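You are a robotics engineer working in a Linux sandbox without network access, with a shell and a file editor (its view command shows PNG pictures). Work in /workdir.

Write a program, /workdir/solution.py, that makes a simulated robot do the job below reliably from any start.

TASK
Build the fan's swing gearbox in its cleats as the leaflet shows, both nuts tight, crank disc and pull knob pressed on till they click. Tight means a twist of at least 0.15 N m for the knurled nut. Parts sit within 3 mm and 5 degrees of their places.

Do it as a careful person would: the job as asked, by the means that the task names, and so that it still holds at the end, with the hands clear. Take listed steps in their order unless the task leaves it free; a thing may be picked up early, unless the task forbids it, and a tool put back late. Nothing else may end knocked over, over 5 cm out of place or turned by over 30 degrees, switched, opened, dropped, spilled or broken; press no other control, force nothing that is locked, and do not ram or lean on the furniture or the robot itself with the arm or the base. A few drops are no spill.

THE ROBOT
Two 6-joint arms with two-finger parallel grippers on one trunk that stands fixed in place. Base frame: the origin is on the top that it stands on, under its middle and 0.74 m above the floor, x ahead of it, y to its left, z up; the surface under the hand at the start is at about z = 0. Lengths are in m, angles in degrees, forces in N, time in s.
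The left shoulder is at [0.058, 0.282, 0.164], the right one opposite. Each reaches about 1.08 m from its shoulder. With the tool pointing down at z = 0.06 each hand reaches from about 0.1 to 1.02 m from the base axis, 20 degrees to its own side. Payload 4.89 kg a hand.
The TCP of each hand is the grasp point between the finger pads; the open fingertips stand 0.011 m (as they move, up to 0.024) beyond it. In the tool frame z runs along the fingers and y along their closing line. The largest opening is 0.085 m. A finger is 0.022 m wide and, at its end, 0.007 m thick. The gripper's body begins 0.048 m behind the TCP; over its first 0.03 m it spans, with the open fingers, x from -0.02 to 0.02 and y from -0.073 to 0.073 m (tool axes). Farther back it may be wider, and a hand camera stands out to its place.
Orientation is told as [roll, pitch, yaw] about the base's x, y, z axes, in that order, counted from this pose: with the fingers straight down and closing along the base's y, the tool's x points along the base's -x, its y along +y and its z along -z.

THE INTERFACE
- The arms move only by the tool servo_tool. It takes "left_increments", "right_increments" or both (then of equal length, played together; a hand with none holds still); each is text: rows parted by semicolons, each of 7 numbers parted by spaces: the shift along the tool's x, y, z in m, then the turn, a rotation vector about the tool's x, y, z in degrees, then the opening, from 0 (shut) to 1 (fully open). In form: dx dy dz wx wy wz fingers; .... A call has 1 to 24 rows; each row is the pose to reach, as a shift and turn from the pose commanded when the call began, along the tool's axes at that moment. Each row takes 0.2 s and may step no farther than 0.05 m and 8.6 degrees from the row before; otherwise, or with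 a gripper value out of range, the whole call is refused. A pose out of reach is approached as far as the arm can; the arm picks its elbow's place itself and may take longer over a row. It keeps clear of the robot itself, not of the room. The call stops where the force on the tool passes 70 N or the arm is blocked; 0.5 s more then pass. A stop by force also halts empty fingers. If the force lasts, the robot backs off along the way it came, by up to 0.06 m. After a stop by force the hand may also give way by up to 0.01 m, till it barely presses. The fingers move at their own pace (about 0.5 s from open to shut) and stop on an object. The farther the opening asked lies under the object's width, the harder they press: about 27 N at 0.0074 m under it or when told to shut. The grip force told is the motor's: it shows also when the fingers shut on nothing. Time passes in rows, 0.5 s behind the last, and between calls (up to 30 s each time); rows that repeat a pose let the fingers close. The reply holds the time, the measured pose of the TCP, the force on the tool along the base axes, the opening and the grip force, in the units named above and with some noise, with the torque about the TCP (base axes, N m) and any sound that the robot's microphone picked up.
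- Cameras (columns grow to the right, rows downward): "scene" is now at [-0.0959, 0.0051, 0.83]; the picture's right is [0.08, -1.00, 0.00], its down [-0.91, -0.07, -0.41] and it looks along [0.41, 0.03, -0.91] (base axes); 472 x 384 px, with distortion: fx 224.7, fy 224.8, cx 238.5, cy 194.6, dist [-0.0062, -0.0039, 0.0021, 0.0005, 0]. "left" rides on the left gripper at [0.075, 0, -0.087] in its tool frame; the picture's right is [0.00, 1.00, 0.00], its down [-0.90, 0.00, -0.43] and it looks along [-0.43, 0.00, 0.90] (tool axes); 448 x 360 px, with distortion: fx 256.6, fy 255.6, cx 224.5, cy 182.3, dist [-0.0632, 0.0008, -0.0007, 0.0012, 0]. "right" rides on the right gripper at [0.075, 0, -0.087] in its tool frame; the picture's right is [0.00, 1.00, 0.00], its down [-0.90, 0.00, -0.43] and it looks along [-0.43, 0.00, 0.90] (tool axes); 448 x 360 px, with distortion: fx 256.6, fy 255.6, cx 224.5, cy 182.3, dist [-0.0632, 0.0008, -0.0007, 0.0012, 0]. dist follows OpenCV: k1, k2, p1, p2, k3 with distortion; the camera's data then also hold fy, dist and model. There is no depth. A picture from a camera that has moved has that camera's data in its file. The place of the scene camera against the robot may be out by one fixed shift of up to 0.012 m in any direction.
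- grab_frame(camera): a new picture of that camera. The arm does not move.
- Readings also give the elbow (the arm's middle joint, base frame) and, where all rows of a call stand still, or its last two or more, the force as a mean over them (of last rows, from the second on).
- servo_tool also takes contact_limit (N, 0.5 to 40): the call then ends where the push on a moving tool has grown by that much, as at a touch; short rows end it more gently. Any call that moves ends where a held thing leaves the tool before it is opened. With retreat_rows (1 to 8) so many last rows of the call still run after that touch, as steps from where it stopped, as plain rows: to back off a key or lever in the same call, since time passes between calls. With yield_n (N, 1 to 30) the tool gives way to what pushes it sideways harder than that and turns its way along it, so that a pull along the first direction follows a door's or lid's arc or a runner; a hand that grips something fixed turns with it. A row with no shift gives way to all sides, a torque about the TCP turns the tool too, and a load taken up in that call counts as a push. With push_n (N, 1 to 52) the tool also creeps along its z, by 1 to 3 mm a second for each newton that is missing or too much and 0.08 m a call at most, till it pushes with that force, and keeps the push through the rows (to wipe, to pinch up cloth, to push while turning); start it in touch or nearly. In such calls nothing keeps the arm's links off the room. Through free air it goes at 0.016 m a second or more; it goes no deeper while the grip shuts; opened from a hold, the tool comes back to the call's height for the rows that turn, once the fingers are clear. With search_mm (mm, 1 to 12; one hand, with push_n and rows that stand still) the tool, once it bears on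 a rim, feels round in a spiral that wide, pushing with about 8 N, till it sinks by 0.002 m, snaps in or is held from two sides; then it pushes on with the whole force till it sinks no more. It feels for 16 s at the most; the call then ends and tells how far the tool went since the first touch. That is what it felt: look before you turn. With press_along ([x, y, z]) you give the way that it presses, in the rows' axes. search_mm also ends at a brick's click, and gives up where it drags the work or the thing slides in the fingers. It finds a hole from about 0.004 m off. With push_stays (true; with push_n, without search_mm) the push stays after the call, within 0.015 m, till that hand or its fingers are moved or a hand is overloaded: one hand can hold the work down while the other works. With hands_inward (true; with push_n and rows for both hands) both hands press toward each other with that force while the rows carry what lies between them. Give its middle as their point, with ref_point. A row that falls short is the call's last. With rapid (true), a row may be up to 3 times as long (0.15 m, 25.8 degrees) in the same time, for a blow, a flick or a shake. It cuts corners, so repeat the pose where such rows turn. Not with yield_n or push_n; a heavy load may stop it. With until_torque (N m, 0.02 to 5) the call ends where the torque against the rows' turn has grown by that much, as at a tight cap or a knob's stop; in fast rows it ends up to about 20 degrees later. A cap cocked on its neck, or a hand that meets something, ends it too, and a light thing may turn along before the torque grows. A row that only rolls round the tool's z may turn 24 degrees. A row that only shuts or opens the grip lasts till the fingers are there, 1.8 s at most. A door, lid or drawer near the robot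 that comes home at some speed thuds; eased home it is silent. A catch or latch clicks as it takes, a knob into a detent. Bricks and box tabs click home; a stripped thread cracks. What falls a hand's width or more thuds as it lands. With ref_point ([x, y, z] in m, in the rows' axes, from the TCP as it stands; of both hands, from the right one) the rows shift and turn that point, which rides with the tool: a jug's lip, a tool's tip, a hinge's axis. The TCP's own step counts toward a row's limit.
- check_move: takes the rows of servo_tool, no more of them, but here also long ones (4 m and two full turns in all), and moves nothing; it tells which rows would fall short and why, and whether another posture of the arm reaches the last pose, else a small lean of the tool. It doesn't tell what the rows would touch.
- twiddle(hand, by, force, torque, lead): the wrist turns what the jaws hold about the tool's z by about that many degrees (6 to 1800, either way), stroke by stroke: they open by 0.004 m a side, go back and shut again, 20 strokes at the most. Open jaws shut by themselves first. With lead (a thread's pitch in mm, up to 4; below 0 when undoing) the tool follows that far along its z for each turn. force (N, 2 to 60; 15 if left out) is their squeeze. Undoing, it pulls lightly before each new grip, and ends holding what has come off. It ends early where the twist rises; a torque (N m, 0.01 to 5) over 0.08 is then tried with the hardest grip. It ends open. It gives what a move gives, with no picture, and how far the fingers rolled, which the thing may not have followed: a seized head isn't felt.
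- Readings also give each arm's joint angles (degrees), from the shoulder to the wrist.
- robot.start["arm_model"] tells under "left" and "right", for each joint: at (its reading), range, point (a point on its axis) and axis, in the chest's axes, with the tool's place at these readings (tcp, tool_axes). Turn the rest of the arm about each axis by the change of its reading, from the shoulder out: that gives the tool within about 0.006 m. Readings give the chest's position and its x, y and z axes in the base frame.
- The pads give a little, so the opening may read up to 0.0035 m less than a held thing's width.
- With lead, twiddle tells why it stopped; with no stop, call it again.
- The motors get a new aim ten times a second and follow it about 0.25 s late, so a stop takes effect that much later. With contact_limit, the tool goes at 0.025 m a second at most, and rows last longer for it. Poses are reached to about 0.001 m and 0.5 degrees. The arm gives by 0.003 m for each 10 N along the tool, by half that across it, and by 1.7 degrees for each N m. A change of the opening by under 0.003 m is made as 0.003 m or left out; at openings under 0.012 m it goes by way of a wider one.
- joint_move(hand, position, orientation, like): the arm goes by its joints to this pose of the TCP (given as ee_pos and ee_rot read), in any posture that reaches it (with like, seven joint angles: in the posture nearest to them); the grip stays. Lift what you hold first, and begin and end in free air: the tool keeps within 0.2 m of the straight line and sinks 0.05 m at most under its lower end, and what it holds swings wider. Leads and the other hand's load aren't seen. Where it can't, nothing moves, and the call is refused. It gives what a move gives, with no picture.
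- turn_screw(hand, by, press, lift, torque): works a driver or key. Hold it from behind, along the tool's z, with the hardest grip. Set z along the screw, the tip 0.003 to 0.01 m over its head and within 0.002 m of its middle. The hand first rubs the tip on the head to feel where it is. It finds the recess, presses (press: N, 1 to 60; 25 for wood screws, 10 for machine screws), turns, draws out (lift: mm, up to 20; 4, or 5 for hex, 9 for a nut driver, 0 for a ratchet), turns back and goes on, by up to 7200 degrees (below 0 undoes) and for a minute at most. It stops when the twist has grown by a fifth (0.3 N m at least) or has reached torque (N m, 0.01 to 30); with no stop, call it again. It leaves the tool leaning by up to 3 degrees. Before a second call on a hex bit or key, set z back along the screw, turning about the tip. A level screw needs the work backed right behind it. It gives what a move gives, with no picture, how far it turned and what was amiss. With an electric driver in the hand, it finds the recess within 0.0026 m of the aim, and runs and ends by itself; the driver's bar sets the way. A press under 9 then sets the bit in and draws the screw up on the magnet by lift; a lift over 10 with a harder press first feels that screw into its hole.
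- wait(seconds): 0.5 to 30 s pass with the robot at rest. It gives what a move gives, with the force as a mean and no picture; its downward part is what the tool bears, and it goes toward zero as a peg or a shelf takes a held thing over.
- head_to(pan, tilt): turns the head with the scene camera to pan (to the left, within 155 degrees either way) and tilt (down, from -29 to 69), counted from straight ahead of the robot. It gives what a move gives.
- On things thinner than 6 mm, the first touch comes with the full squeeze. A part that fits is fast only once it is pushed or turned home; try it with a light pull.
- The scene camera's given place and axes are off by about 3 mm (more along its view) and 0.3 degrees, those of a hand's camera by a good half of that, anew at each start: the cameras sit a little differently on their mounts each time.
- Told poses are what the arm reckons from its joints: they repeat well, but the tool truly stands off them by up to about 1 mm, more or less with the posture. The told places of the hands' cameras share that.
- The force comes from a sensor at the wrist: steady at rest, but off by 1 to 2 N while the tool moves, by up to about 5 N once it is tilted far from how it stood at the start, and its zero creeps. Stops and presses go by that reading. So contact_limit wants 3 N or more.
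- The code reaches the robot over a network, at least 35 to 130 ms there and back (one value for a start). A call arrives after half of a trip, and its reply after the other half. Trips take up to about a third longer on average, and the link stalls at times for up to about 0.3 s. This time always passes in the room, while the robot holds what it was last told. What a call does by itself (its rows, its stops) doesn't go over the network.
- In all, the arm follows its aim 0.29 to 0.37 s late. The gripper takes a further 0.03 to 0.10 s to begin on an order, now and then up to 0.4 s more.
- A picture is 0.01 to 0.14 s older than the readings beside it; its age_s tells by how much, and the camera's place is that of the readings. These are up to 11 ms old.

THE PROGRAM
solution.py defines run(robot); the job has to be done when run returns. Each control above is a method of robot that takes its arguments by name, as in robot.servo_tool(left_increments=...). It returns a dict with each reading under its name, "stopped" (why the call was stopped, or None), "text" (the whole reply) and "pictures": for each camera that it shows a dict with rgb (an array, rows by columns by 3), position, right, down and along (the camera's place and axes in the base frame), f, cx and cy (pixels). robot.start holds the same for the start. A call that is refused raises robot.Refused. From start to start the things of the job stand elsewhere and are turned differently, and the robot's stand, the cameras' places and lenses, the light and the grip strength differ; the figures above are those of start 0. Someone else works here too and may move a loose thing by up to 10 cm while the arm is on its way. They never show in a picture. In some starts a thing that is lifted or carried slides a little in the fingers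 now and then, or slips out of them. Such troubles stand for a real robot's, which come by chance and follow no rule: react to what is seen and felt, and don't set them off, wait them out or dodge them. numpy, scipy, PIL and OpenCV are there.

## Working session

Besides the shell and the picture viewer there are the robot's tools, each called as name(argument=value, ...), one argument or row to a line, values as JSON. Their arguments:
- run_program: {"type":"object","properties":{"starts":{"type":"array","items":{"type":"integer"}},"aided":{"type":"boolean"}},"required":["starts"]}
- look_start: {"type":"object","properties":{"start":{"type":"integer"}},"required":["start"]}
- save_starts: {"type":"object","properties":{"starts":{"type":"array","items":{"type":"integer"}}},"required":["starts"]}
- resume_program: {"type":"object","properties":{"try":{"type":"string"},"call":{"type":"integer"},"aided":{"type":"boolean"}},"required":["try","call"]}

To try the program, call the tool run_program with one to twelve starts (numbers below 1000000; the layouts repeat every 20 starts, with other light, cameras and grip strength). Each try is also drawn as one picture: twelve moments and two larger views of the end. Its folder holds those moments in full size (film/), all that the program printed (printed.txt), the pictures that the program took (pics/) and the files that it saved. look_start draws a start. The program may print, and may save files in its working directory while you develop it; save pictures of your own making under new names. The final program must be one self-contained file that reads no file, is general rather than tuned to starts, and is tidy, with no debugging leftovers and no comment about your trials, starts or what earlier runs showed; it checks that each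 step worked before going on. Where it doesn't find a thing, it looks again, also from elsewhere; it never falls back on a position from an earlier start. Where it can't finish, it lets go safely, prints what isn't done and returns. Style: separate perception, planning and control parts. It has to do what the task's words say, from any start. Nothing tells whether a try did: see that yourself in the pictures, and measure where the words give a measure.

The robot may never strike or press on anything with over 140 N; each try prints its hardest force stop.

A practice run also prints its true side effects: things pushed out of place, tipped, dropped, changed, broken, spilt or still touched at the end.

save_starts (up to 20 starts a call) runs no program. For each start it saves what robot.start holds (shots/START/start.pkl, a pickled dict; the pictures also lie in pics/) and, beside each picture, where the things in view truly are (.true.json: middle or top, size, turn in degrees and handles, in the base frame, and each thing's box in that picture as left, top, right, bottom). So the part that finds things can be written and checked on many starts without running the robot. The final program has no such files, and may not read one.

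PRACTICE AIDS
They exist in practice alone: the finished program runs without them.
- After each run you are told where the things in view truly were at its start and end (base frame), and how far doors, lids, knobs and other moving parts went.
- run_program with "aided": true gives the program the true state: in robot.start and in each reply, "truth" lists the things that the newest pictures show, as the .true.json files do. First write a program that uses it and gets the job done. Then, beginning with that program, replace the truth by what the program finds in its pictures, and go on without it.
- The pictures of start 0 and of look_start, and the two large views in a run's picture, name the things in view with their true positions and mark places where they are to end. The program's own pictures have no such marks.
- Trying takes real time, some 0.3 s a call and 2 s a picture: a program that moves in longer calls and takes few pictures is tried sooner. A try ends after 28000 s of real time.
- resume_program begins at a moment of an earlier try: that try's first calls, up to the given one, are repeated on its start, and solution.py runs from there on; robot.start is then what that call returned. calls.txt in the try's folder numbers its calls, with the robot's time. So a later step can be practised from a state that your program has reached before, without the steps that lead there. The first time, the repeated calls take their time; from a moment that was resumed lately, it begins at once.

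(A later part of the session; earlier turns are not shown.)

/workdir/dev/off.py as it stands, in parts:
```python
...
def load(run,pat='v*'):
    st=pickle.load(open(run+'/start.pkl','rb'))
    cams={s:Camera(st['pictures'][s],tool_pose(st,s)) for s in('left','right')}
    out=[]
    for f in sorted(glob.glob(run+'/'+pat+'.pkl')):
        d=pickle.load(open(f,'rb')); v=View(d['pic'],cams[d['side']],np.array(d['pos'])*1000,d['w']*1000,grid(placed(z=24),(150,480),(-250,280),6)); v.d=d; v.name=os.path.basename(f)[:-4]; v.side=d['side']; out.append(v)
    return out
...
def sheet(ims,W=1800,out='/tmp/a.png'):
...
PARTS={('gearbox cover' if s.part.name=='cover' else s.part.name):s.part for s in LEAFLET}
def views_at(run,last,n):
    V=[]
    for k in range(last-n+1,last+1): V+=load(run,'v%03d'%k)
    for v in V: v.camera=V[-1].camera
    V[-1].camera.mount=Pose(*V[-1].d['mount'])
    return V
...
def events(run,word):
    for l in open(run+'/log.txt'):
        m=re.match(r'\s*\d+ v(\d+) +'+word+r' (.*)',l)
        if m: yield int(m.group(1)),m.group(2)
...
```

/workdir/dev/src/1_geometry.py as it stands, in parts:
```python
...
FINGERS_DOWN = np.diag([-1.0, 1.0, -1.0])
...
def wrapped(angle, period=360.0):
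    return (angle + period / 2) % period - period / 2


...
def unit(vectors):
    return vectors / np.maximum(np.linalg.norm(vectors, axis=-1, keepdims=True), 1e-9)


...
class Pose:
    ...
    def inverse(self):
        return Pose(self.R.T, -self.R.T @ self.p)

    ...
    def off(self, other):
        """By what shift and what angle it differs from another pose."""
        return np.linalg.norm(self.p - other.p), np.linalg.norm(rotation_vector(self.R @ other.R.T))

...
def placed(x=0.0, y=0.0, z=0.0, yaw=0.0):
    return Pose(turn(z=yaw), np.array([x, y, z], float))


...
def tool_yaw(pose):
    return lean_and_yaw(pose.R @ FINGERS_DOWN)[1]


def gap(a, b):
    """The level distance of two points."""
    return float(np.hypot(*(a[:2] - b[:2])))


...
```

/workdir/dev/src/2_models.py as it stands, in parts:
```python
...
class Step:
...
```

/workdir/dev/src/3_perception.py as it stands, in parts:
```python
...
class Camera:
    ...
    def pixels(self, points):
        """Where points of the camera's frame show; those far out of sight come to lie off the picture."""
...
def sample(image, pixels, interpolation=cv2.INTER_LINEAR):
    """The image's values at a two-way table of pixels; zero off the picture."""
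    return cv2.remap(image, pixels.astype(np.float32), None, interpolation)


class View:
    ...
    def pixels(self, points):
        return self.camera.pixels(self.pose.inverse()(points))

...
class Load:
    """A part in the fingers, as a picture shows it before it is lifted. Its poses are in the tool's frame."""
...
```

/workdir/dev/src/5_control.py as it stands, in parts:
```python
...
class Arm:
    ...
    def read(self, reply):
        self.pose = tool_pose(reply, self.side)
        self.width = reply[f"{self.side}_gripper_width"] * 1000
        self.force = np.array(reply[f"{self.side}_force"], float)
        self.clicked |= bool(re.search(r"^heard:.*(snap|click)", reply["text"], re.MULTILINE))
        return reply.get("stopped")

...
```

```bash
cd /workdir; cut -c1-230 runs/021_start1/log.txt | head -120
```

```text
  46 v010 discover {'cover7': [317, -85], 'gear3': [322, 190], 'disc10': [217, -60], 'knob11': [217, -120], 'nut8': [267, -185], 'nut9': [207, -185]} gone []
  72 v010 calib [242.2  64.9  23.9] yaw -90.1 tilt 0.0 was z 23.4 [ 0.   1.9 -1.2] 9
 105 v019 discover {'wheel5': [217, 320], 'shaft0': [227, 185], 'spindle4': [327, 260], 'ring6': [287, 320], 'block1': [262, 250], 'block2': [207, 250]} gone []
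 125 v019 calib [242.   64.7  24.4] yaw -90.0 tilt 0.0 was z 24.9 [ 0.3  2.  -1.6] 9
 136 v022 confirm worm shaft 3 [227.3 185.1  33.2] yaw 90.0 tilt 0.0 e0.67 c0.64 b0.76 TRUE [227, 185] z33 yaw -90 tilt 0
 152 v024   load d [-0.3 -0.  -0. ] [ 0.3  0.  -0. ] e0.64 est [227.4 184.8  33.2] yaw 89.9 tilt 0.2  TRUE [227, 185] z33 yaw -90 tilt 0
 155 v024 take True worm shaft yaw -90 -> -90 lean 0 -> 0 hold [ 0.   0.  16.8] w 72.1 call 104
 155 v025   slid True 0.0 m0.78 est [226.6 185.   59.6] yaw 89.9 tilt 0.2  TRUE [227, 185] z59 yaw -90 tilt 0
 157 v026   slid True -2.5 m0.45 est [241.5  96.7  58.1] yaw 89.8 tilt 0.1  TRUE [241, 95] z56 yaw -90 tilt 0
 163 v026   descend True foot [-32.4   0.3  15.5] F [-0.2  0.3  1. ]
 164 v027   slid True -2.75 m0.54 est [243.2  95.4  49.1] yaw 89.6 tilt 0.3  TRUE [243, 94] z46 yaw -90 tilt 0
 170 v027   descend True foot [-32.2  -0.7  15.8] F [0.4 0.6 0.9]
 171 v028   slid True -2.75 m0.53 est [241.1  97.   48.8] yaw 89.6 tilt 0.1  TRUE [241, 96] z46 yaw -90 tilt 0
 179 v028   descend False foot [-32.5   1.4  15.5] F [-1.7  2.1  9. ]
 181 v029   slid True -2.75 m0.47 est [243.3  97.2  48.5] yaw 90.1 tilt 0.1  TRUE [243, 96] z46 yaw -89 tilt 0
 188 v029   descend True foot [-32.4  -0.4  15.6] F [-0.3  0.3  0.3]
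 190 v030   slid True -2.75 m0.54 est [241.5  95.9  49.1] yaw 89.9 tilt 0.1  TRUE [241, 94] z47 yaw -90 tilt 0
 198 v030   descend False foot [-32.5   0.2  15.4] F [-1.7  2.   8.9]
 200 v031   slid True -2.75 m0.47 est [241.9  97.3  49.3] yaw 89.9 tilt 0.1  TRUE [242, 96] z47 yaw -90 tilt 0
 206 v031   descend True foot [-31.1   0.2  20.2] F [-0.2  0.9  0.4]
 207 v032   slid True -2.75 m0.57 est [242.2  94.6  49.1] yaw 89.9 tilt 0.1  TRUE [242, 93] z46 yaw -90 tilt 0
 214 v032   descend True foot [-32.4   1.8  15.5] F [-0.1  0.3  1.6]
 216 v033   slid True -2.75 m0.50 est [243.9  97.1  49.1] yaw 89.9 tilt 0.1  TRUE [244, 96] z46 yaw -90 tilt 0
 224 v033   descend True foot [-30.1  -2.4  21.2] F [1.3 0.4 0.4]
 226 v034   slid True -2.75 m0.57 est [239.3  95.3  48.8] yaw 89.9 tilt 0.1  TRUE [239, 94] z46 yaw -90 tilt 0
 234 v034   descend False foot [-33.6  -0.9  15.7] F [-1.2  0.8  9. ]
 236 v035   slid True -2.75 m0.52 est [240.9  98.2  48.8] yaw 89.9 tilt 0.1  TRUE [241, 97] z46 yaw -90 tilt 0
 242 v035   descend True foot [-29.9   0.7  21.4] F [-1.1  1.5  1.2]
 244 v036   slid True -2.75 m0.49 est [242.9  94.   48.1] yaw 89.8 tilt 0.2  TRUE [243, 92] z46 yaw -90 tilt 0
 250 v036   descend True foot [-32.2   1.8  15.6] F [-0.1  0.   0.9]
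 252 v037   slid True -2.75 m0.49 est [243.6  97.   48.9] yaw 89.7 tilt 0.2  TRUE [244, 96] z46 yaw -90 tilt 0
 262 v037   descend True foot [-33.   -1.8  15.5] F [ 0.1 -0.4  1. ]
 263 v037 lower False call 180
 274 v037 put_aside None call 187
 284 v040 confirm worm shaft 3 [348.6 100.3  24.4] yaw 89.9 tilt 0.4 e0.45 c0.67 b0.78 TRUE [347, 95] z24 yaw -90 tilt 87
 298 v042   load d [ 0.1  0.  -0. ] [-0.2 -0.   0. ] e0.31 est [348.8 100.1  24.6] yaw 89.6 tilt 0.8  TRUE [349, 94] z22 yaw -49 tilt 87
 301 v042 take True worm shaft yaw 90 -> 90 lean 0 -> 0 hold [-0.   0.  16.8] w 72.1 call 211
 301 v043   slid True 0.0 m0.92 est [348.7 100.4  51.7] yaw 89.6 tilt 0.8  TRUE [349, 94] z49 yaw -48 tilt 87
 304 v044   slid True 0.0 m0.60 est [241.3  98.6  55.4] yaw 89.6 tilt 0.4  TRUE [241, 93] z53 yaw -44 tilt 87
 313 v044   descend False foot [-29.2   0.9  15.3] F [-0.3  7.1  8.9]
 315 v045   slid True -8.0 m0.41 est [242.2  92.9  57.4] yaw 89.9 tilt 0.6  TRUE [242, 92] z49 yaw -88 tilt 69
 315 v045 lower False call 223
 326 v045 put_aside None call 230
 335 v048 confirm worm shaft 3 [349.2  96.2  24.4] yaw 82.9 tilt 0.5 e0.48 c0.70 b0.94 TRUE [349, 94] z21 yaw 89 tilt 141
 352 v050   load d [ 0.1  0.  -0. ] [-0.4 -0.   0. ] e0.40 est [348.9  96.1  24.8] yaw 82.8 tilt 0.6  TRUE [349, 94] z21 yaw 89 tilt 142
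 355 v050 take True worm shaft yaw 83 -> 90 lean 0 -> 1 hold [ 0.   0.  16.8] w 72.1 call 253
 355 v051   slid True 0.0 m0.86 est [349.   95.8  51.6] yaw 82.8 tilt 0.6  TRUE [349, 93] z48 yaw 89 tilt 142
 357 v052   slid True 0.0 m0.61 est [242.2  93.9  55. ] yaw 90.6 tilt 0.8  TRUE [242, 91] z51 yaw 97 tilt 142
 365 v052    >> servo_tool 261 ['stopped in row 16 (left hand): the held thing left the tool; the commanded pose is now the measured one']
 365 v052   descend True foot [-32.3   0.3  11.4] F [1.4 0.2 1.3]
 365 v052 lower False call 261
 369 v052 put_aside None call 264
 378 v055 misfit worm shaft None case [ 0.7 -0.4] 0.2  TRUE [239, 96] z33 yaw 106 tilt 126
 390 v059 misfit worm shaft [-0.4  0.1  4. ] 1.9deg e0.53 c0.70 case [ 0.7 -0.3] 0.2  TRUE [239, 96] z33 yaw 106 tilt 126
 407 v061   load d [-0.1  0.   0. ] [-0.3  0.   0. ] e0.42 est [242.4  95.8  42.2] yaw -89.0 tilt 1.1  TRUE [242, 96] z33 yaw 103 tilt 126
 410 v061 take True worm shaft yaw -89 -> -90 lean 0 -> 2 hold [-0.  -0.2 16.8] w 71.6 call 300
 410 v062   slid True 0.0 m0.50 est [241.9  95.7  69.1] yaw -89.0 tilt 1.2  TRUE [242, 96] z60 yaw 103 tilt 126
 412 v063   slid True 0.0 m0.56 est [242.8  95.8  52.9] yaw -89.7 tilt 0.4  TRUE [243, 96] z45 yaw 101 tilt 126
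 418 v063   descend True foot [-31.5   0.6  17. ] F [-0.1  0.8  0.8]
 420 v064   slid True 0.0 m0.63 est [240.9  95.5  48.4] yaw -89.6 tilt 0.8  TRUE [241, 95] z40 yaw 100 tilt 126
 426 v064   descend True foot [-31.4   1.   17.1] F [0.1 0.2 0.5]
 427 v065   slid True 0.0 m0.63 est [241.6  95.8  48.7] yaw -89.5 tilt 0.3  TRUE [242, 96] z40 yaw 101 tilt 126
 435 v065   descend True foot [-31.6   1.5  16.6] F [-0.4  0.2  0.1]
 436 v066   slid True 0.0 m0.62 est [242.7  95.9  48.7] yaw -89.9 tilt 0.3  TRUE [243, 96] z40 yaw 100 tilt 126
 441 v066   descend False foot [-31.4   0.1  16.6] F [0.4 1.4 9.8]
 443 v067   slid True 0.0 m0.63 est [240.7  95.7  44.7] yaw -89.9 tilt 0.3  TRUE [240, 96] z36 yaw 100 tilt 126
 449 v067   descend True foot [-32.3   1.1  16.8] F [0.3 0.  0.9]
 451 v068   slid True 0.0 m0.63 est [242.2  96.4  48.5] yaw -90.0 tilt 0.8  TRUE [242, 97] z41 yaw 100 tilt 126
 459 v068   descend True foot [-31.4   0.   17.3] F [-1.4  2.   0.9]
 461 v069   slid True 0.0 m0.60 est [242.1  94.4  48.9] yaw -89.9 tilt 0.2  TRUE [242, 95] z41 yaw 101 tilt 126
 468 v069   descend True foot [-32.    2.1  16.8] F [-0.4 -0.4  1.4]
 470 v069    >> servo_tool 341 ['stopped in row 4 (left hand): the held thing left the tool; the commanded pose is now the measured one']
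 470 v069 lower False call 341
 474 v069 put_aside None call 344
 483 v072 misfit worm shaft [-0.3  0.8  0.4] 0.3deg e0.73 c0.77 case [0.6 0.1] -0.4  TRUE [243, 96] z35 yaw 90 tilt 120
 483 v072 built worm shaft call 354
 492 v075 confirm bearing block 3 [262.2 249.8  24.4] yaw 90.1 tilt 0.0 e0.76 c0.70 b0.94 TRUE [262, 250] z24 yaw -90 tilt 0
 504 v077   load d [-0. -0. -0.] [ 0.1 -0.  -0. ] e0.80 est [262.3 249.8  24.3] yaw 89.9 tilt 0.3  TRUE [262, 250] z24 yaw -90 tilt 0
 507 v077 take True bearing block yaw 0 -> -0 lean 0 -> 0 hold [ 0.   0.  26.8] w 22.8 call 375
 507 v078   slid True 0.0 m0.87 est [262.1 250.1  51.8] yaw 89.9 tilt 0.3  TRUE [262, 250] z51 yaw -90 tilt 0
 509 v078    >> servo_tool 378 ['stopped in row 4 (left hand): the held thing left the tool; the commanded pose is now the measured one']
 509 v078 lower False call 378
 513 v078 put_aside None call 381
 523 v081 misfit bearing block None case [0.5 0.1] -0.4  TRUE [261, 223] z24 yaw -90 tilt 0
 535 v085 misfit bearing block None case [0.5 0. ] -0.4  TRUE [261, 223] z24 yaw -90 tilt 0
 551 v090 discover {'block1': [267, 223, 90]} gone []
 564 v093 confirm bearing block 3 None
 564 v093 discover {'block1': [251, 313, 90]} gone []
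 576 v096 confirm bearing block 3 [251.  312.7  29.5] yaw 88.1 tilt 90.0 e0.72 c0.68 b0.98 TRUE [256, 313] z24 yaw -92 tilt 0
 585 v099 confirm clutch ring 3 [286.9 319.7  24.4] yaw -0.0 tilt 0.0 e0.87 c0.80 b1.00 TRUE [287, 320] z24 yaw -90 tilt 0
 599 v101   load d [-0.4  0.  -0. ] [-0.  0. -0.] e0.74 est [287.3 319.5  24.3] yaw -0.0 tilt 0.1  TRUE [287, 319] z25 yaw -90 tilt 0
 602 v101 take True clutch ring yaw 0 -> 0 lean 0 -> 0 hold [ 0.   0.  25.8] w 20.1 call 458
 614 v101 rearrange None call 465
 624 v104 confirm bearing block 3 [250.7 312.6  29.5] yaw 88.2 tilt 90.0 e0.74 c0.67 b0.98 TRUE [256, 313] z24 yaw -92 tilt 0
 635 v107 confirm worm wheel 3 [217.2 319.6  24.4] yaw -0.0 tilt 0.0 e0.74 c0.69 b0.93 TRUE [217, 320] z24 yaw -90 tilt 0
 685 v109   load d [-0.1 -0.  -0. ] [-0.3 -0.  -0. ] e0.80 est [217.3 319.5  24.3] yaw -0.2 tilt 0.3  TRUE [217, 320] z24 yaw -90 tilt 1
 688 v109 take True worm wheel yaw -15 -> -15 lean 15 -> 15 hold [-2.   0.  27.1] w 28.7 call 749
 700 v109 rearrange None call 756
 710 v112 confirm bearing block 3 [256.6 312.8  24.5] yaw 87.9 tilt 0.0 e0.73 c0.70 b0.95 TRUE [256, 313] z24 yaw -92 tilt 0
 729 v114   load d [-0. -0. -0.] [ 0.  0. -0.] e0.67 est [257.4 312.7  24.6] yaw 87.7 tilt 0.2  TRUE [257, 313] z24 yaw -92 tilt 2
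 732 v114 take True bearing block yaw 88 -> 90 lean 0 -> 0 hold [ 0.   0.  27.1] w 10.0 call 792
 744 v114 rearrange None call 799
 755 v117 confirm bearing block 3 [321.5  65.8  29.5] yaw 90.2 tilt 90.0 e0.75 c0.70 b0.98 TRUE [327, 66] z24 yaw -90 tilt 0
 772 v120 confirm bearing block 3 [332.9  66.1  28.9] yaw -89.9 tilt 90.0 e0.54 c0.69 b0.94 TRUE [327, 66] z24 yaw -90 tilt 0
 777 v120 worm shaft, Stopped: the bearing block cannot be taken where it lies.
Not done: bearing block, bearing block, large crank gear, pinion spindle, worm wheel, clutch ring, cover, knurled nut, knurled nut, crank disc, pull knob.
```

View /workdir/start0/pics/000_scene.png

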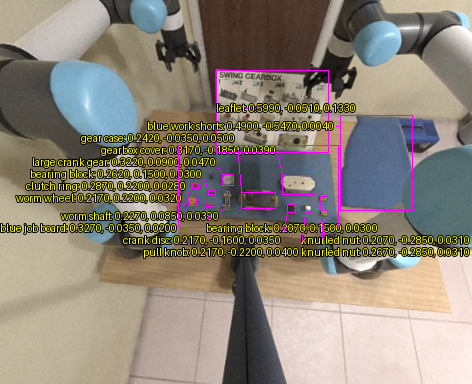

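```bash
cd /workdir; cat > /tmp/w1.py <<'E'
exec(open('/workdir/dev/off.py').read())
run='runs/021_start1'
ims=[]
for k in (24,25,26,27,37,42):
    v=views_at(run,k,1)[0]
    rgb=v.d['pic']['rgb'][::-1,::-1,::-1]
    im=cv2.resize(rgb[60:300,50:400].copy(),None,fx=2.5,fy=2.5,interpolation=cv2.INTER_CUBIC); cv2.putText(im,str(k),(10,30),0,1,(0,255,255),2); ims.append(im)
    for t in v.d['truth']:
        if 'worm shaft' in t['name']: print(k,{a:b for a,b in t.items() if a not in('box','name')})
sheet(ims)
E
python /tmp/w1.py
```

```text
24 {'centre': [0.227, 0.185, 0.039], 'size': [0.013, 0.072, 0.013], 'yaw': -90.0, 'tilt': 0, 'foot_top_z': [0.033, 0.045]}
25 {'centre': [0.227, 0.185, 0.065], 'size': [0.013, 0.072, 0.013], 'yaw': -90.0, 'tilt': 0, 'foot_top_z': [0.059, 0.072]}
26 {'centre': [0.241, 0.095, 0.062], 'size': [0.013, 0.072, 0.013], 'yaw': -90.0, 'tilt': 0, 'foot_top_z': [0.056, 0.069]}
27 {'centre': [0.243, 0.094, 0.053], 'size': [0.013, 0.072, 0.013], 'yaw': -90.0, 'tilt': 0, 'foot_top_z': [0.046, 0.059]}
37 {'centre': [0.244, 0.096, 0.053], 'size': [0.013, 0.072, 0.013], 'yaw': -90.0, 'tilt': 0, 'foot_top_z': [0.046, 0.059]}
42 {'centre': [0.349, 0.094, 0.031], 'size': [0.013, 0.072, 0.013], 'yaw': -49.0, 'tilt': 87, 'foot_top_z': [0.022, 0.039]}
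```

View /tmp/a.png

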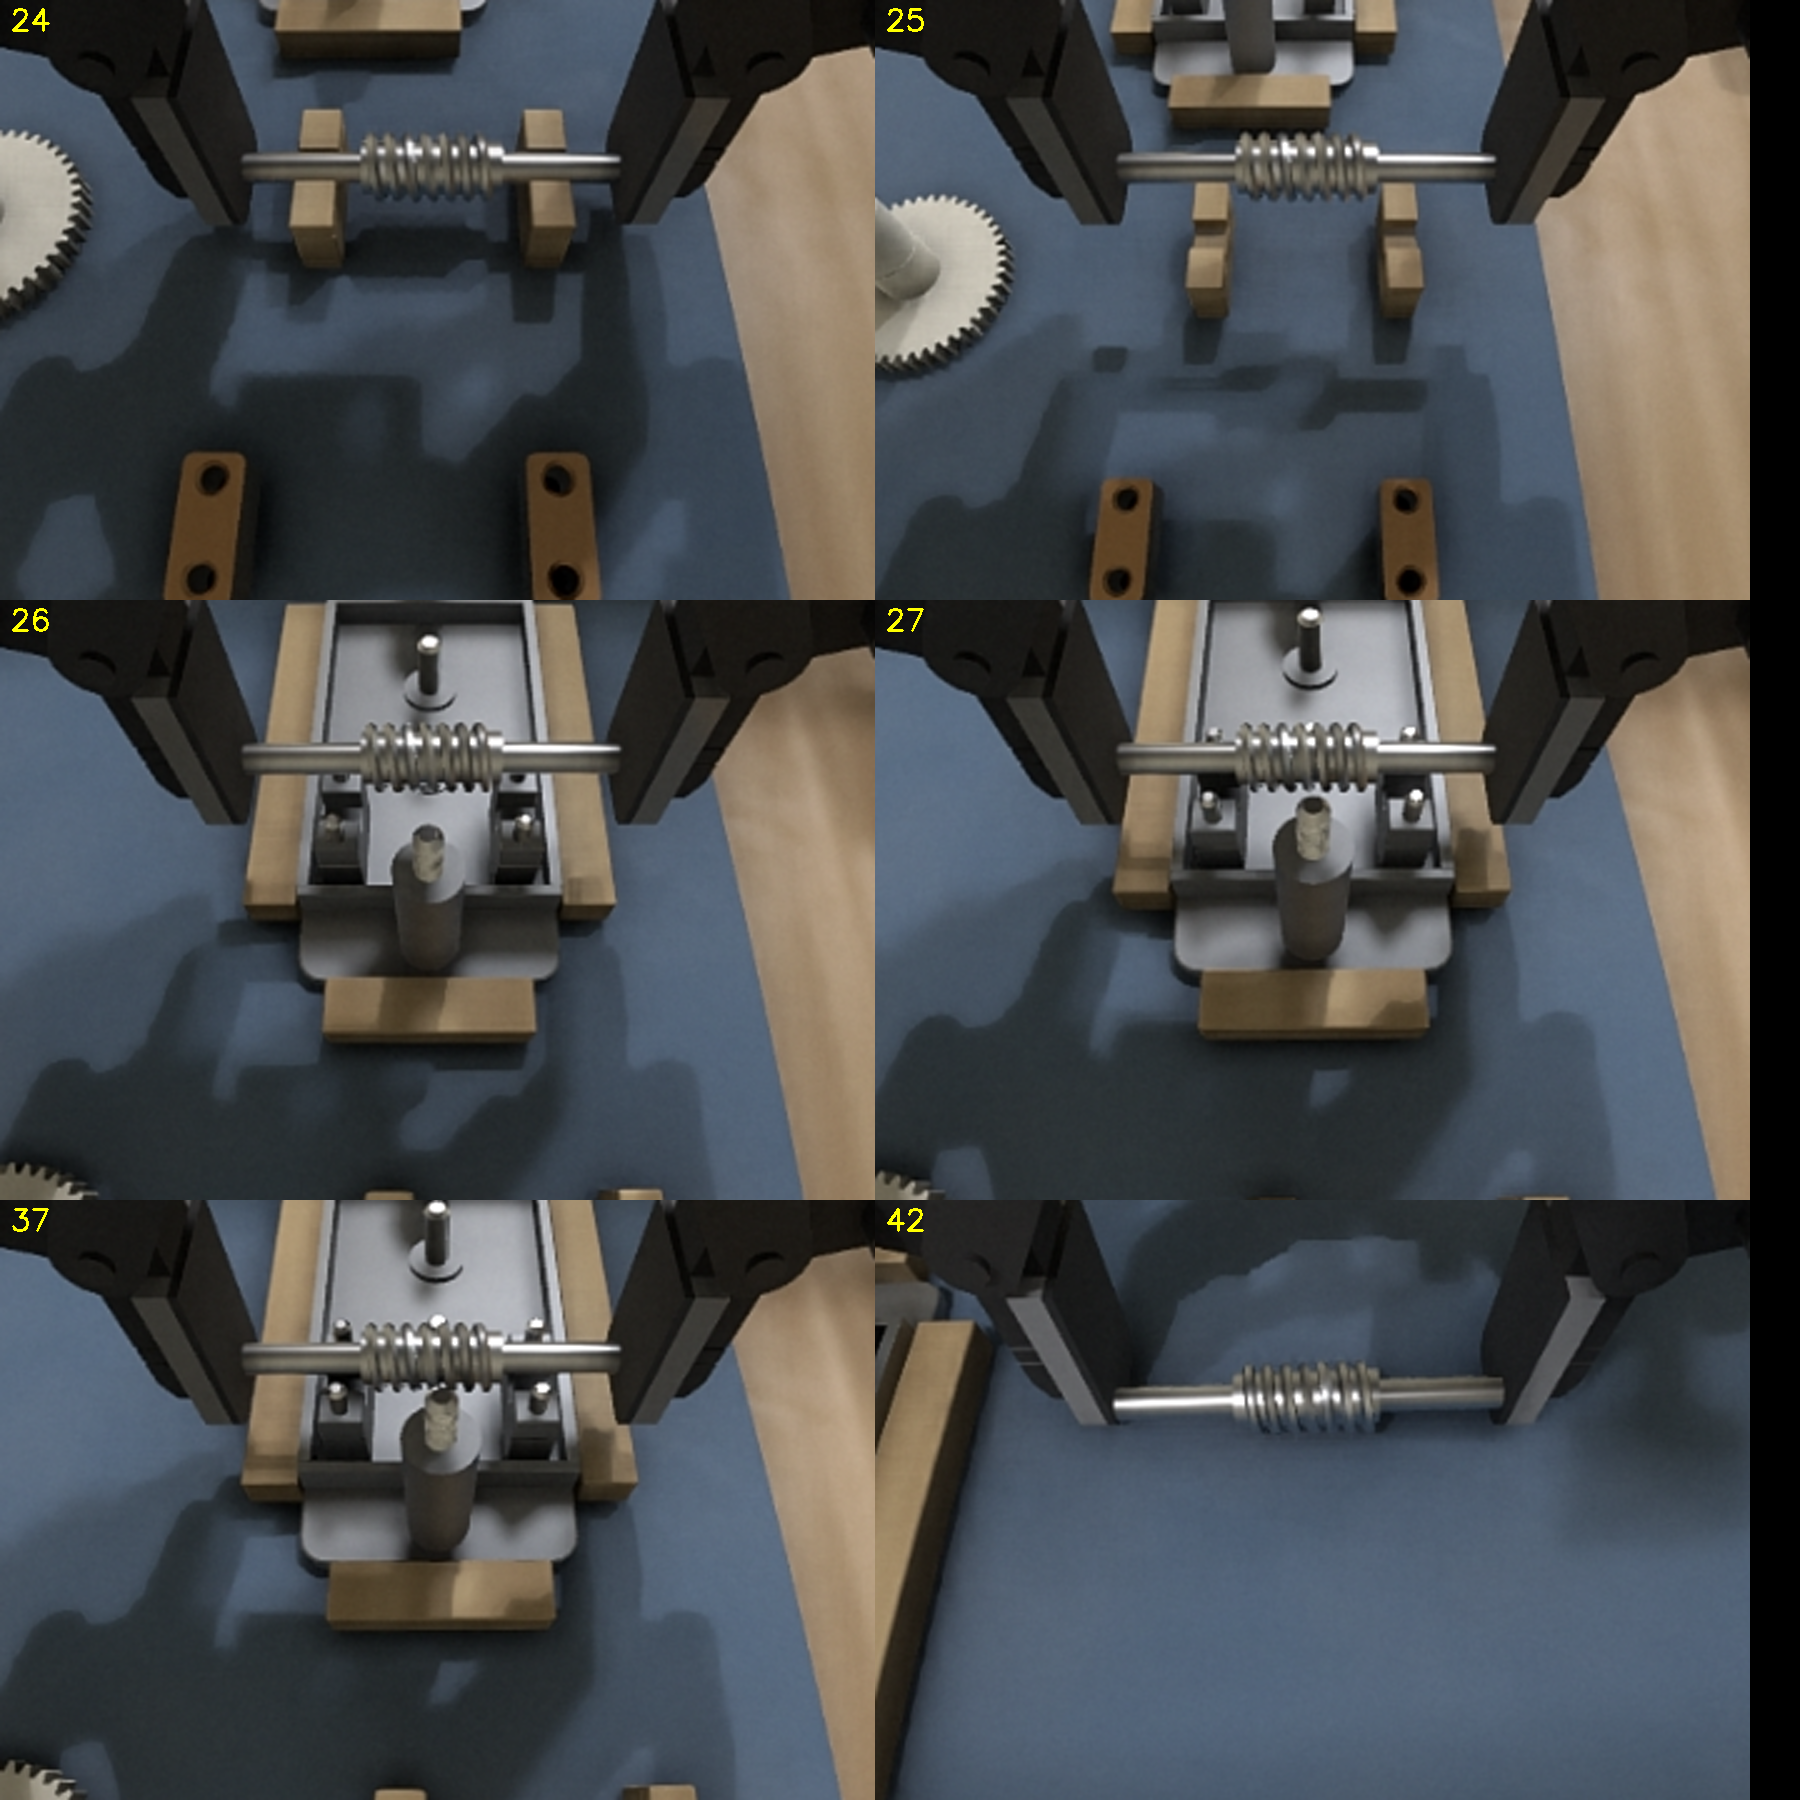

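```bash
cd /workdir; cat > /tmp/w2.py <<'E'
exec(open('/workdir/dev/off.py').read())
import glob
for run in sorted(glob.glob('runs/01[6-9]_*')+glob.glob('runs/02*_*')):
    try: st=pickle.load(open(run+'/start.pkl','rb'))
    except Exception: continue
    prev=None
    for f in sorted(glob.glob(run+'/v*.pkl')):
        d=pickle.load(open(f,'rb'))
        if d['w']>0.083 or not d['truth']: prev=None; continue
        tool=Pose(Rotation.from_euler('xyz',d['rot'],degrees=True).as_matrix()@FINGERS_DOWN,np.array(d['pos'])*1000)
        T=[t for t in d['truth'] if t['name'] in PARTS and gap(np.array(t['centre'])*1000,tool.p)<14 and abs(t['centre'][2]*1000-tool.p[2]+25)<25]
        if not T: prev=None; continue
        loc={t['name']:(tool.inverse()(np.array(t['centre'])*1000),t['tilt'],wrapped(t['yaw']-tool_yaw(tool))) for t in T}
        if prev and abs(prev[0]-d['w'])<0.0025:
            for n in loc:
                if n in prev[1] and np.linalg.norm(tool.p-prev[2].p)>0 and d.get('held') is not None:
                    dd=loc[n][0]-prev[1][n][0]
                    if np.abs(dd).max()>1.45 and np.abs(prev[1][n][0][:2]).max()<6 and abs(dd[2]+(prev[2].p[2]-tool.p[2]))>1.5:
                        print(run[5:],f[-8:-4],n[:14].ljust(14),dd,'tilt',prev[1][n][1],'->',loc[n][1],'dyaw %.0f'%wrapped(loc[n][2]-prev[1][n][2]),'hand moved',prev[2].inverse()(tool.p).round())
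        prev=(d['w'],loc,tool)
E
python /tmp/w2.py
```

```text
020_start1 v124 gearbox cover  [-0.03  0.48  6.3 ] tilt 0 -> 0 dyaw 0 hand moved [ 0. -0.  6.]
020_start15 v043 bearing block  [ 0.12 -0.76  2.2 ] tilt 0 -> 0 dyaw 0 hand moved [ -16. -153.  -14.]
021_start1 v026 worm shaft     [-1.68 -0.9  -1.  ] tilt 0 -> 0 dyaw 0 hand moved [-88.  15.   4.]
021_start1 v045 worm shaft     [-4.66 -0.08 -3.  ] tilt 87 -> 69 dyaw -44 hand moved [ 6. -1.  6.]
```

```bash
cd /workdir; sed -i "s/ and d.get('held') is not None//; s/runs\/01\[6-9\]_\*/runs\/01*_*/; s/ and abs(dd\[2\]+(prev\[2\].p\[2\]-tool.p\[2\]))>1.5//; s/np.abs(prev\[1\]\[n\]\[0\]\[:2\]).max()<6/np.abs(prev[1][n][0][:2]).max()<6 and np.abs(loc[n][0][2]-prev[1][n][0][2])<16/; s/<0.0025/<0.004/" /tmp/w2.py; python /tmp/w2.py | head -60; grep -h " slid " runs/02[01]_*/log.txt | awk '$5!="0.0" && $5!="0.25" && $5!="-0.25"' | cut -c1-150 | awk '{k=$5 $14 $15; if(k!=p) print; p=k}' | head -60; grep -c "held thing left" runs/02[01]_*/log.txt | tr '\n' ' '
```

```text
018_start3 v058 pinion spindle [-0.51 -0.18 -4.42] tilt 0 -> 2 dyaw 0 hand moved [1. 0. 5.]
020_start1 v124 gearbox cover  [-0.03  0.48  6.3 ] tilt 0 -> 0 dyaw 0 hand moved [ 0. -0.  6.]
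020_start15 v043 bearing block  [ 0.12 -0.76  2.2 ] tilt 0 -> 0 dyaw 0 hand moved [ -16. -153.  -14.]
021_start1 v026 worm shaft     [-1.68 -0.9  -1.  ] tilt 0 -> 0 dyaw 0 hand moved [-88.  15.   4.]
021_start1 v045 worm shaft     [-4.66 -0.08 -3.  ] tilt 87 -> 69 dyaw -44 hand moved [ 6. -1.  6.]
 157 v026   slid True -2.5 m0.45 est [241.5  96.7  58.1] yaw 89.8 tilt 0.1  TRUE [241, 95] z56 yaw -90 tilt 0
 164 v027   slid True -2.75 m0.54 est [243.2  95.4  49.1] yaw 89.6 tilt 0.3  TRUE [243, 94] z46 yaw -90 tilt 0
 171 v028   slid True -2.75 m0.53 est [241.1  97.   48.8] yaw 89.6 tilt 0.1  TRUE [241, 96] z46 yaw -90 tilt 0
 244 v036   slid True -2.75 m0.49 est [242.9  94.   48.1] yaw 89.8 tilt 0.2  TRUE [243, 92] z46 yaw -90 tilt 0
 315 v045   slid True -8.0 m0.41 est [242.2  92.9  57.4] yaw 89.9 tilt 0.6  TRUE [242, 92] z49 yaw -88 tilt 69
 494 v093   slid True -0.75 m0.76 est [286.5 219.9  51.5] yaw 0.0 tilt 0.1  TRUE [287, 220] z52 yaw -90 tilt 1
 546 v103   slid True 0.5 m0.85 est [ 315.9 -185.2   50.4] yaw -90.1 tilt 0.3  TRUE [316, -185] z51 yaw -90 tilt 0
 454 v085   slid True -0.75 m0.73 est [286.2 219.9  51.3] yaw 0.1 tilt 0.2  TRUE [287, 220] z52 yaw -90 tilt 3
 244 v046   slid True 1.25 m0.84 est [222.8  -4.3  63.4] yaw 90.1 tilt 0.2  TRUE [223, -4] z63 yaw -90 tilt 0
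 433 v085   slid True -0.5 m0.79 est [286.9 219.6  52. ] yaw 0.0 tilt 0.1  TRUE [287, 220] z52 yaw -90 tilt 1
 436 v086   slid True -0.5 m0.83 est [242.1 -25.8  91.3] yaw 0.0 tilt 0.1  TRUE [242, -25] z92 yaw -98 tilt 0
 345 v067   slid True 0.75 m0.62 est [242.7  23.9  41.6] yaw 0.0 tilt 0.1  TRUE [243, 24] z41 yaw -90 tilt 1
 442 v086   slid True -0.5 m0.74 est [287.3 269.5  52.6] yaw -0.0 tilt 0.1  TRUE [287, 270] z52 yaw -90 tilt 1
runs/020_start1/log.txt:1 runs/020_start11/log.txt:0 runs/020_start13/log.txt:1 runs/020_start14/log.txt:0 runs/020_start15/log.txt:0 runs/020_start16/log.txt:0 runs/020_start17/log.txt:2 runs/020_start18/log.txt:0 runs/020_start19/log.txt:0 runs/020_start3/log.txt:0 runs/020_start4/log.txt:0 runs/020_start6/log.txt:0 runs/021_start1/log.txt:3 runs/021_start10/log.txt:0 runs/021_start12/log.txt:0 runs/021_start13/log.txt:1 runs/021_start14/log.txt:0 runs/021_start15/log.txt:0 runs/021_start17/log.txt:1 runs/021_start2/log.txt:0 runs/021_start5/log.txt:0 runs/021_start7/log.txt:0 runs/021_start8/log.txt:0 runs/021_start9/log.txt:0 
```

```bash
cd /workdir; for r in runs/01[5-9]_* runs/02*_*; do [ -f $r/log.txt ] && grep -B1 -A5 "held thing left" $r/log.txt | grep -E "held thing left|misfit|take|slid" | cut -c1-175 | sed "s|^|${r#runs/} |; s/; the commanded pose is now the measured one//; s/>> servo_tool//"; done | head -70; cat > /tmp/w3.py <<'E'
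exec(open('/workdir/dev/off.py').read())
run='runs/021_start1'
for k in range(38,52):
    d=pickle.load(open(run+'/v%03d.pkl'%k,'rb'))
    print(k,round(d['t']),[(t['centre'],t['yaw'],t['tilt']) for t in d['truth'] if 'worm shaft' in t['name']])
E
python /tmp/w3.py
```

```text
020_start1  612 v087     846 ['stopped in row 7 (left hand): the held thing left the tool']
020_start1  625 v090 misfit worm wheel None case [-0.4 -0.1] 0.0  TRUE [304, 124] z24 yaw -126 tilt 0
020_start1  637 v094 misfit worm wheel None case [-0.5 -0.2] 0.0  TRUE [304, 124] z24 yaw -126 tilt 0
020_start13  283 v050     227 ['stopped in row 2 (left hand): the held thing left the tool']
020_start13  283 v050 take False large crank gear yaw 0 -> -0 lean 0 -> 0 hold [ 0.   0.  42.1] w 5.6 call 227
020_start13  297 v053 misfit large crank gear None case [-0.  -0.1] -0.1  TRUE [322, 90] z24 yaw -87 tilt 0
020_start13  309 v057 misfit large crank gear None case [-0.1  0. ] -0.1  TRUE [322, 90] z24 yaw -87 tilt 0
020_start17  326 v060     270 ['stopped in row 7 (left hand): the held thing left the tool']
020_start17  338 v063 misfit pinion spindle None case [0.5 0.3] -0.0  TRUE [304, 108] z24 yaw -78 tilt 0
020_start17  349 v067 misfit pinion spindle None case [0.3 0.2] -0.0  TRUE [304, 108] z24 yaw -78 tilt 0
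020_start17  620 v117     526 ['stopped in row 1 (right hand): the held thing left the tool']
020_start17  620 v117 take False knurled nut yaw 0 -> -0 lean 0 -> 0 hold [ 0.   0.  27.8] w 13.1 call 526
020_start17  634 v120 misfit knurled nut None case [0.2 0.2] 0.0  TRUE [207, -285] z24 yaw -90 tilt 0
020_start17  645 v124 misfit knurled nut None case [0.  0.4] 0.2  TRUE [207, -285] z24 yaw -90 tilt 0
021_start1  357 v052   slid True 0.0 m0.61 est [242.2  93.9  55. ] yaw 90.6 tilt 0.8  TRUE [242, 91] z51 yaw 97 tilt 142
021_start1  365 v052     261 ['stopped in row 16 (left hand): the held thing left the tool']
021_start1  378 v055 misfit worm shaft None case [ 0.7 -0.4] 0.2  TRUE [239, 96] z33 yaw 106 tilt 126
021_start1  390 v059 misfit worm shaft [-0.4  0.1  4. ] 1.9deg e0.53 c0.70 case [ 0.7 -0.3] 0.2  TRUE [239, 96] z33 yaw 106 tilt 126
021_start1  470 v069     341 ['stopped in row 4 (left hand): the held thing left the tool']
021_start1  483 v072 misfit worm shaft [-0.3  0.8  0.4] 0.3deg e0.73 c0.77 case [0.6 0.1] -0.4  TRUE [243, 96] z35 yaw 90 tilt 120
021_start1  507 v078   slid True 0.0 m0.87 est [262.1 250.1  51.8] yaw 89.9 tilt 0.3  TRUE [262, 250] z51 yaw -90 tilt 0
021_start1  509 v078     378 ['stopped in row 4 (left hand): the held thing left the tool']
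021_start1  523 v081 misfit bearing block None case [0.5 0.1] -0.4  TRUE [261, 223] z24 yaw -90 tilt 0
021_start1  535 v085 misfit bearing block None case [0.5 0. ] -0.4  TRUE [261, 223] z24 yaw -90 tilt 0
021_start13  598 v112     486 ['stopped in row 4 (right hand): the held thing left the tool']
021_start13  598 v112 take False knurled nut yaw 0 -> -0 lean 0 -> 0 hold [ 0.   0.  27.8] w 13.1 call 486
021_start13  612 v115 misfit knurled nut None case [-0.2 -0.1] 0.2  TRUE [267, -285] z24 yaw -90 tilt 0
021_start13  623 v119 misfit knurled nut None case [-0.   0.3] 0.5  TRUE [267, -285] z24 yaw -90 tilt 0
021_start17  194 v035   slid True 0.0 m0.80 est [262.2 150.5  50.9] yaw 89.8 tilt 0.2  TRUE [262, 150] z51 yaw -90 tilt 0
021_start17  195 v035     152 ['stopped in row 4 (left hand): the held thing left the tool']
021_start17  208 v038 misfit bearing block None case [-0.   0.1] 0.0  TRUE [263, 111] z24 yaw -90 tilt 0
021_start17  220 v042 misfit bearing block None case [-0.   0.1] 0.0  TRUE [263, 111] z24 yaw -90 tilt 0
38 278 [([0.347, 0.095, 0.03], -90.0, 87)]
39 281 [([0.347, 0.095, 0.03], -90.0, 87)]
40 284 [([0.347, 0.095, 0.03], -90.0, 87)]
41 288 [([0.347, 0.095, 0.03], -90.0, 87)]
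42 298 [([0.349, 0.094, 0.031], -49.0, 87)]
43 301 [([0.349, 0.094, 0.058], -48.0, 87)]
44 304 [([0.241, 0.093, 0.062], -44.0, 87)]
45 315 [([0.242, 0.092, 0.059], -88.0, 69)]
46 329 [([0.349, 0.094, 0.03], 89.0, 141)]
47 332 [([0.349, 0.094, 0.03], 89.0, 141)]
48 335 [([0.349, 0.094, 0.03], 89.0, 141)]
49 342 [([0.349, 0.094, 0.03], 89.0, 141)]
50 352 [([0.349, 0.094, 0.03], 89.0, 142)]
51 355 [([0.349, 0.093, 0.057], 89.0, 142)]
```

```bash
cd /workdir; cat > /tmp/w4.py <<'E'
exec(open('/workdir/dev/off.py').read())
def contr(L,view,S):
    points=view.tool(L.face+S[:,None]); pixels=view.pixels(points)
    way=0.8*unit(view.pixels(points+view.tool.R[:,2])-pixels); w2=way[...,::-1]*[1,-1]
    sl=[np.linalg.norm(sample(view.shades,pixels+w)-sample(view.shades,pixels-w),axis=2) for w in (way,w2)]
    return np.tanh(np.hstack(sl)/2), np.tile(sample(view.clear,pixels)>0.99,2)
def go(run,k0,ks,name):
    part=PARTS[name]; v=views_at(run,k0,1)[0]; 
    h=[pickle.load(open(run+'/v%03d.pkl'%k,'rb'))['held'] for k in range(k0+1,k0+2)][0]
    L=Load(v,Step(part,placed()),part.grip,Pose(*h))
    p0,s0=contr(L,v,np.zeros((1,3)))
    xs=np.arange(-5,5.1,.25); zs=np.arange(-6,10.1,.25); S=np.array([(x,0,z) for x in xs for z in zs])
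    for k in ks:
        w=views_at(run,k,1)[0]; p,s=contr(L,w,S); s=s&s0
        a,b=(unit(s*(q-np.sum(q*s,1,keepdims=True)/np.maximum(s.sum(1,keepdims=True),1))) for q in(p0,p))
        m=np.sum(a*b,1); i=m.argmax(); M=m.reshape(len(xs),len(zs))
        T=[t for t in w.d['truth'] if t['name']==name]; T0=[t for t in v.d['truth'] if t['name']==name]
        f=lambda vv,T:min((vv.tool.inverse()(np.array(t['centre'])*1000) for t in T),key=lambda q:np.hypot(*q[:2]))
        print(run[5:],k,name,'best',S[i],'%.2f'%m[i],'| z only %.2f %.2f | x only %.2f %.2f'%(zs[M[20].argmax()],M[20].max(),xs[M[:,24].argmax()],M[:,24].max()),'true',f(w,T)-f(v,T0))
go('runs/021_start1',24,[25,26,27,28,29,33,37],'worm shaft')
go('runs/021_start1',42,[43,44,45],'worm shaft')
for run in('runs/021_start2','runs/021_start9','runs/021_start13'):
  L=list(events(run,'take True'))
  for k,t in L:
    n=t.split(' yaw')[0]; n='gearbox cover' if n=='cover' else n
    if 'lean 0 -> 0' in t: go(run,k,[k+2],n)
E
python /tmp/w4.py; grep -n "v04[0-4]" runs/020_start15/log.txt | cut -c1-170;  grep -n "v12[0-5]" runs/020_start1/log.txt | cut -c1-170
```

```text
021_start1 25 worm shaft best [0. 0. 0.] 0.74 | z only 0.00 0.74 | x only 0.00 0.74 true [-0.2  0.8  0.4]
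021_start1 26 worm shaft best [-1.5  0.  -1. ] 0.46 | z only -3.00 0.43 | x only -2.25 0.44 true [-1.89 -0.1  -0.6 ]
021_start1 27 worm shaft best [-0.5   0.   -2.25] 0.48 | z only -3.00 0.47 | x only -2.25 0.45 true [-1.57  0.26 -0.79]
021_start1 28 worm shaft best [-0.5   0.   -2.25] 0.46 | z only -3.00 0.44 | x only -2.25 0.44 true [-1.18  0.29 -1.1 ]
021_start1 29 worm shaft best [-1.75  0.   -0.75] 0.45 | z only -3.00 0.42 | x only -2.50 0.43 true [-1.38  0.08 -0.4 ]
021_start1 33 worm shaft best [-1.75  0.   -0.75] 0.48 | z only -3.00 0.45 | x only -2.25 0.46 true [-1.21  0.49 -0.8 ]
021_start1 37 worm shaft best [-1.75  0.   -0.75] 0.47 | z only -3.00 0.45 | x only -2.25 0.45 true [-1.14  0.8  -1.  ]
021_start1 43 worm shaft best [0. 0. 0.] 0.90 | z only 0.00 0.90 | x only 0.00 0.90 true [ 0.3  -0.11  0.1 ]
021_start1 44 worm shaft best [0. 0. 0.] 0.65 | z only 0.00 0.65 | x only 0.00 0.65 true [-0.59  0.39 -0.21]
021_start1 45 worm shaft best [-4.25  0.   -3.25] 0.46 | z only -6.00 0.30 | x only -4.75 0.28 true [-5.26  0.31 -3.21]
021_start2 26 worm shaft best [ 0.25  0.   -0.25] 0.43 | z only 0.00 0.43 | x only 0.00 0.43 true [-0.02  0.46 -0.39]
021_start2 36 bearing block best [-0.75  0.    1.  ] 0.79 | z only 0.00 0.79 | x only 0.00 0.79 true [-0.4  -0.08  0.6 ]
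021_start2 46 bearing block best [-1.75  0.    2.5 ] 0.74 | z only 0.00 0.73 | x only 0.00 0.73 true [-0.31  0.32  0.7 ]
021_start2 56 large crank gear best [-0.5   0.    0.75] 0.82 | z only 0.00 0.82 | x only 0.00 0.82 true [0.1  0.02 0.4 ]
021_start2 66 pinion spindle best [-1.25  0.    2.  ] 0.62 | z only -0.25 0.61 | x only -0.25 0.61 true [-0.5   0.9   1.31]
021_start2 77 worm wheel best [-0.5   0.    0.75] 0.76 | z only 0.00 0.75 | x only 0.00 0.75 true [ 0.13 -0.32 -0.09]
021_start2 87 clutch ring best [-2.25  0.    3.25] 0.86 | z only -0.25 0.81 | x only -0.25 0.82 true [0.42 0.42 0.5 ]
021_start2 97 gearbox cover best [0. 0. 0.] 0.86 | z only 0.00 0.86 | x only 0.00 0.86 true [-0.19 -0.16 -0.3 ]
021_start2 107 knurled nut best [-1.5  0.   2. ] 0.79 | z only 0.00 0.77 | x only 0.00 0.77 true [0.06 0.86 0.1 ]
021_start2 120 knurled nut best [-0.5   0.    0.75] 0.80 | z only 0.00 0.79 | x only 0.00 0.79 true [-0.49  0.3   0.3 ]
021_start2 133 crank disc best [-0.75  0.    1.  ] 0.63 | z only 0.00 0.62 | x only 0.00 0.62 true [-0.33  0.61 -0.4 ]
021_start2 146 pull knob best [ 0.25  0.   -0.25] 0.68 | z only 0.25 0.68 | x only 0.00 0.68 true [0.21 0.21 0.2 ]
021_start9 26 worm shaft best [-0.5  0.   0.5] 0.52 | z only 0.00 0.51 | x only 0.00 0.51 true [0.16 0.2  0.5 ]
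021_start9 36 bearing block best [-0.5   0.    0.75] 0.74 | z only 0.00 0.74 | x only 0.00 0.74 true [-0.5  0.1  0.5]
021_start9 46 bearing block best [-0.5   0.    0.75] 0.73 | z only 0.00 0.73 | x only 0.00 0.73 true [-0.23  0.3  -0.2 ]
021_start9 56 large crank gear best [-0.25  0.    0.25] 0.76 | z only 0.00 0.76 | x only 0.00 0.76 true [-0.21 -0.11 -0.1 ]
021_start9 66 pinion spindle best [-0.5   0.    0.75] 0.50 | z only 0.00 0.49 | x only 0.00 0.49 true [-0.    0.32  1.1 ]
021_start9 76 worm wheel best [-0.5   0.    0.75] 0.76 | z only 0.00 0.75 | x only 0.00 0.75 true [-0.29 -0.3   0.2 ]
021_start9 86 clutch ring best [-0.5   0.    0.75] 0.77 | z only 0.00 0.76 | x only 0.00 0.76 true [-0.1  -0.09  0.3 ]
021_start9 96 gearbox cover best [-0.25  0.    0.25] 0.94 | z only 0.25 0.93 | x only -0.25 0.93 true [-0.04 -0.62  0.61]
021_start9 106 knurled nut best [-0.25  0.    0.5 ] 0.77 | z only 0.00 0.77 | x only 0.00 0.77 true [ 0.   -0.76  0.91]
021_start9 124 knurled nut best [0. 0. 0.] 0.76 | z only 0.00 0.76 | x only 0.00 0.76 true [ 0.58 -0.12  0.6 ]
021_start9 137 crank disc best [-0.75  0.    1.  ] 0.69 | z only 0.00 0.67 | x only 0.00 0.67 true [ 0.12 -0.18  0.2 ]
021_start9 147 pull knob best [-0.5  0.   1. ] 0.58 | z only 0.25 0.58 | x only 0.00 0.58 true [-0.37 -0.15 -0.5 ]
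021_start13 26 worm shaft best [-0.25  0.    0.25] 0.56 | z only 0.00 0.56 | x only 0.00 0.56 true [-0.23  0.64  0.3 ]
021_start13 36 bearing block best [0. 0. 0.] 0.83 | z only 0.00 0.83 | x only 0.00 0.83 true [0.05 0.07 0.2 ]
021_start13 46 bearing block best [-0.25  0.    0.25] 0.86 | z only 0.00 0.86 | x only 0.00 0.86 true [ 0.64 -0.5   0.7 ]
021_start13 64 large crank gear best [-0.75  0.    1.25] 0.81 | z only 0.00 0.80 | x only 0.00 0.80 true [-0.45 -0.36  0.1 ]
021_start13 74 pinion spindle best [0. 0. 0.] 0.57 | z only 0.00 0.57 | x only 0.00 0.57 true [-0.29 -0.28  0.9 ]
021_start13 84 worm wheel best [0. 0. 0.] 0.80 | z only 0.00 0.80 | x only 0.00 0.80 true [-0.1  -0.11 -0.  ]
021_start13 94 clutch ring best [-0.75  0.    1.  ] 0.87 | z only -0.25 0.86 | x only -0.25 0.86 true [ 0.2  -0.01 -0.4 ]
021_start13 104 gearbox cover best [0. 0. 0.] 0.89 | z only 0.00 0.89 | x only 0.00 0.89 true [0.51 0.3  0.2 ]
021_start13 131 knurled nut best [-0.25  0.    0.5 ] 0.71 | z only 0.25 0.71 | x only 0.00 0.71 true [ 0.09 -0.49  0.1 ]
021_start13 149 knurled nut best [-0.75  0.    1.  ] 0.71 | z only 0.00 0.70 | x only 0.00 0.70 true [-0.41  0.5   0.8 ]
021_start13 162 crank disc best [0. 0. 0.] 0.50 | z only 0.00 0.50 | x only 0.00 0.50 true [-0.4   0.02  0.01]
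021_start13 172 pull knob best [-2.25  0.    3.75] 0.60 | z only -0.75 0.59 | x only -0.25 0.59 true [0.61 0.25 0.3 ]
19: 218 v040 confirm bearing block 3 [207.  149.5  24.2] yaw 90.2 tilt 0.0 e0.70 c0.72 b0.94 TRUE [207, 150] z24 yaw -90 tilt 0
20: 233 v041 take True bearing block yaw 0 -> -0 lean 0 -> 0 hold [ 0.   0.  26.8] w 22.7 call 183
21: 233 v042   hold d [-0.1  0.  -0. ] [-0.2  0.   0. ] e0.74 est [206.9 150.3  51.3] yaw 89.9 tilt 0.3  TRUE [207, 151] z51 yaw -90 tilt 0
22: 236 v043   hold d [ 0.5 -0.   0.1] [-0.1 -0.1  0. ] e0.74 est [222.4  -3.   65.4] yaw 89.9 tilt 0.1  TRUE [223, -3] z64 yaw -90 tilt 0
23: 244 v043   descend True foot [-31.1 -19.8  29.5] F [ 0.2  0.7 -0.3]
24: 246 v044   hold d [ 0.4 -0.   0. ] [-0.  -0.1  0. ] e0.69 est [222.8  -4.2  58.7] yaw 89.9 tilt 0.0  TRUE [223, -4] z57 yaw -90 tilt 0
25: 251 v044   descend True foot [-31.3 -19.3  29.4] F [-0.2  0.7 -0.5]
83: 776 v120 confirm cover 3 [316.8 -85.1  24.7] yaw -90.0 tilt 0.0 e0.79 c0.68 b0.64 TRUE [317, -85] z24 yaw -90 tilt 0
84: 792 v121 take True cover yaw 90 -> 90 lean 0 -> 0 hold [ 0.   0.  33.1] w 58.0 call 993
85: 792 v122   hold d [-0.2  0.   0.1] [-0.  -0.3 -0. ] e0.85 est [316.5 -85.3  51.5] yaw -90.0 tilt 0.1  TRUE [317, -85] z51 yaw -90 tilt 0
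86: 794 v123   hold d [-0.1  0.1  0.1] [-0.1 -0.3 -0.1] e0.72 est [241.5  64.5  73.1] yaw -90.0 tilt 0.4  TRUE [242, 65] z72 yaw -90 tilt 0
87: 801 v123   descend True foot [-0. -0. 20.] F [0.1 0.4 0.7]
88: 804 v124   hold d [-0.3  0.1  7.2] [ 0.  -0.4 -0.1] e0.73 est [242.   64.7  60.3] yaw -89.9 tilt 0.3  TRUE [242, 65] z60 yaw -90 tilt 0
89: 804 v124 lower False call 1002
90: 816 v124 put_aside None call 1009
```

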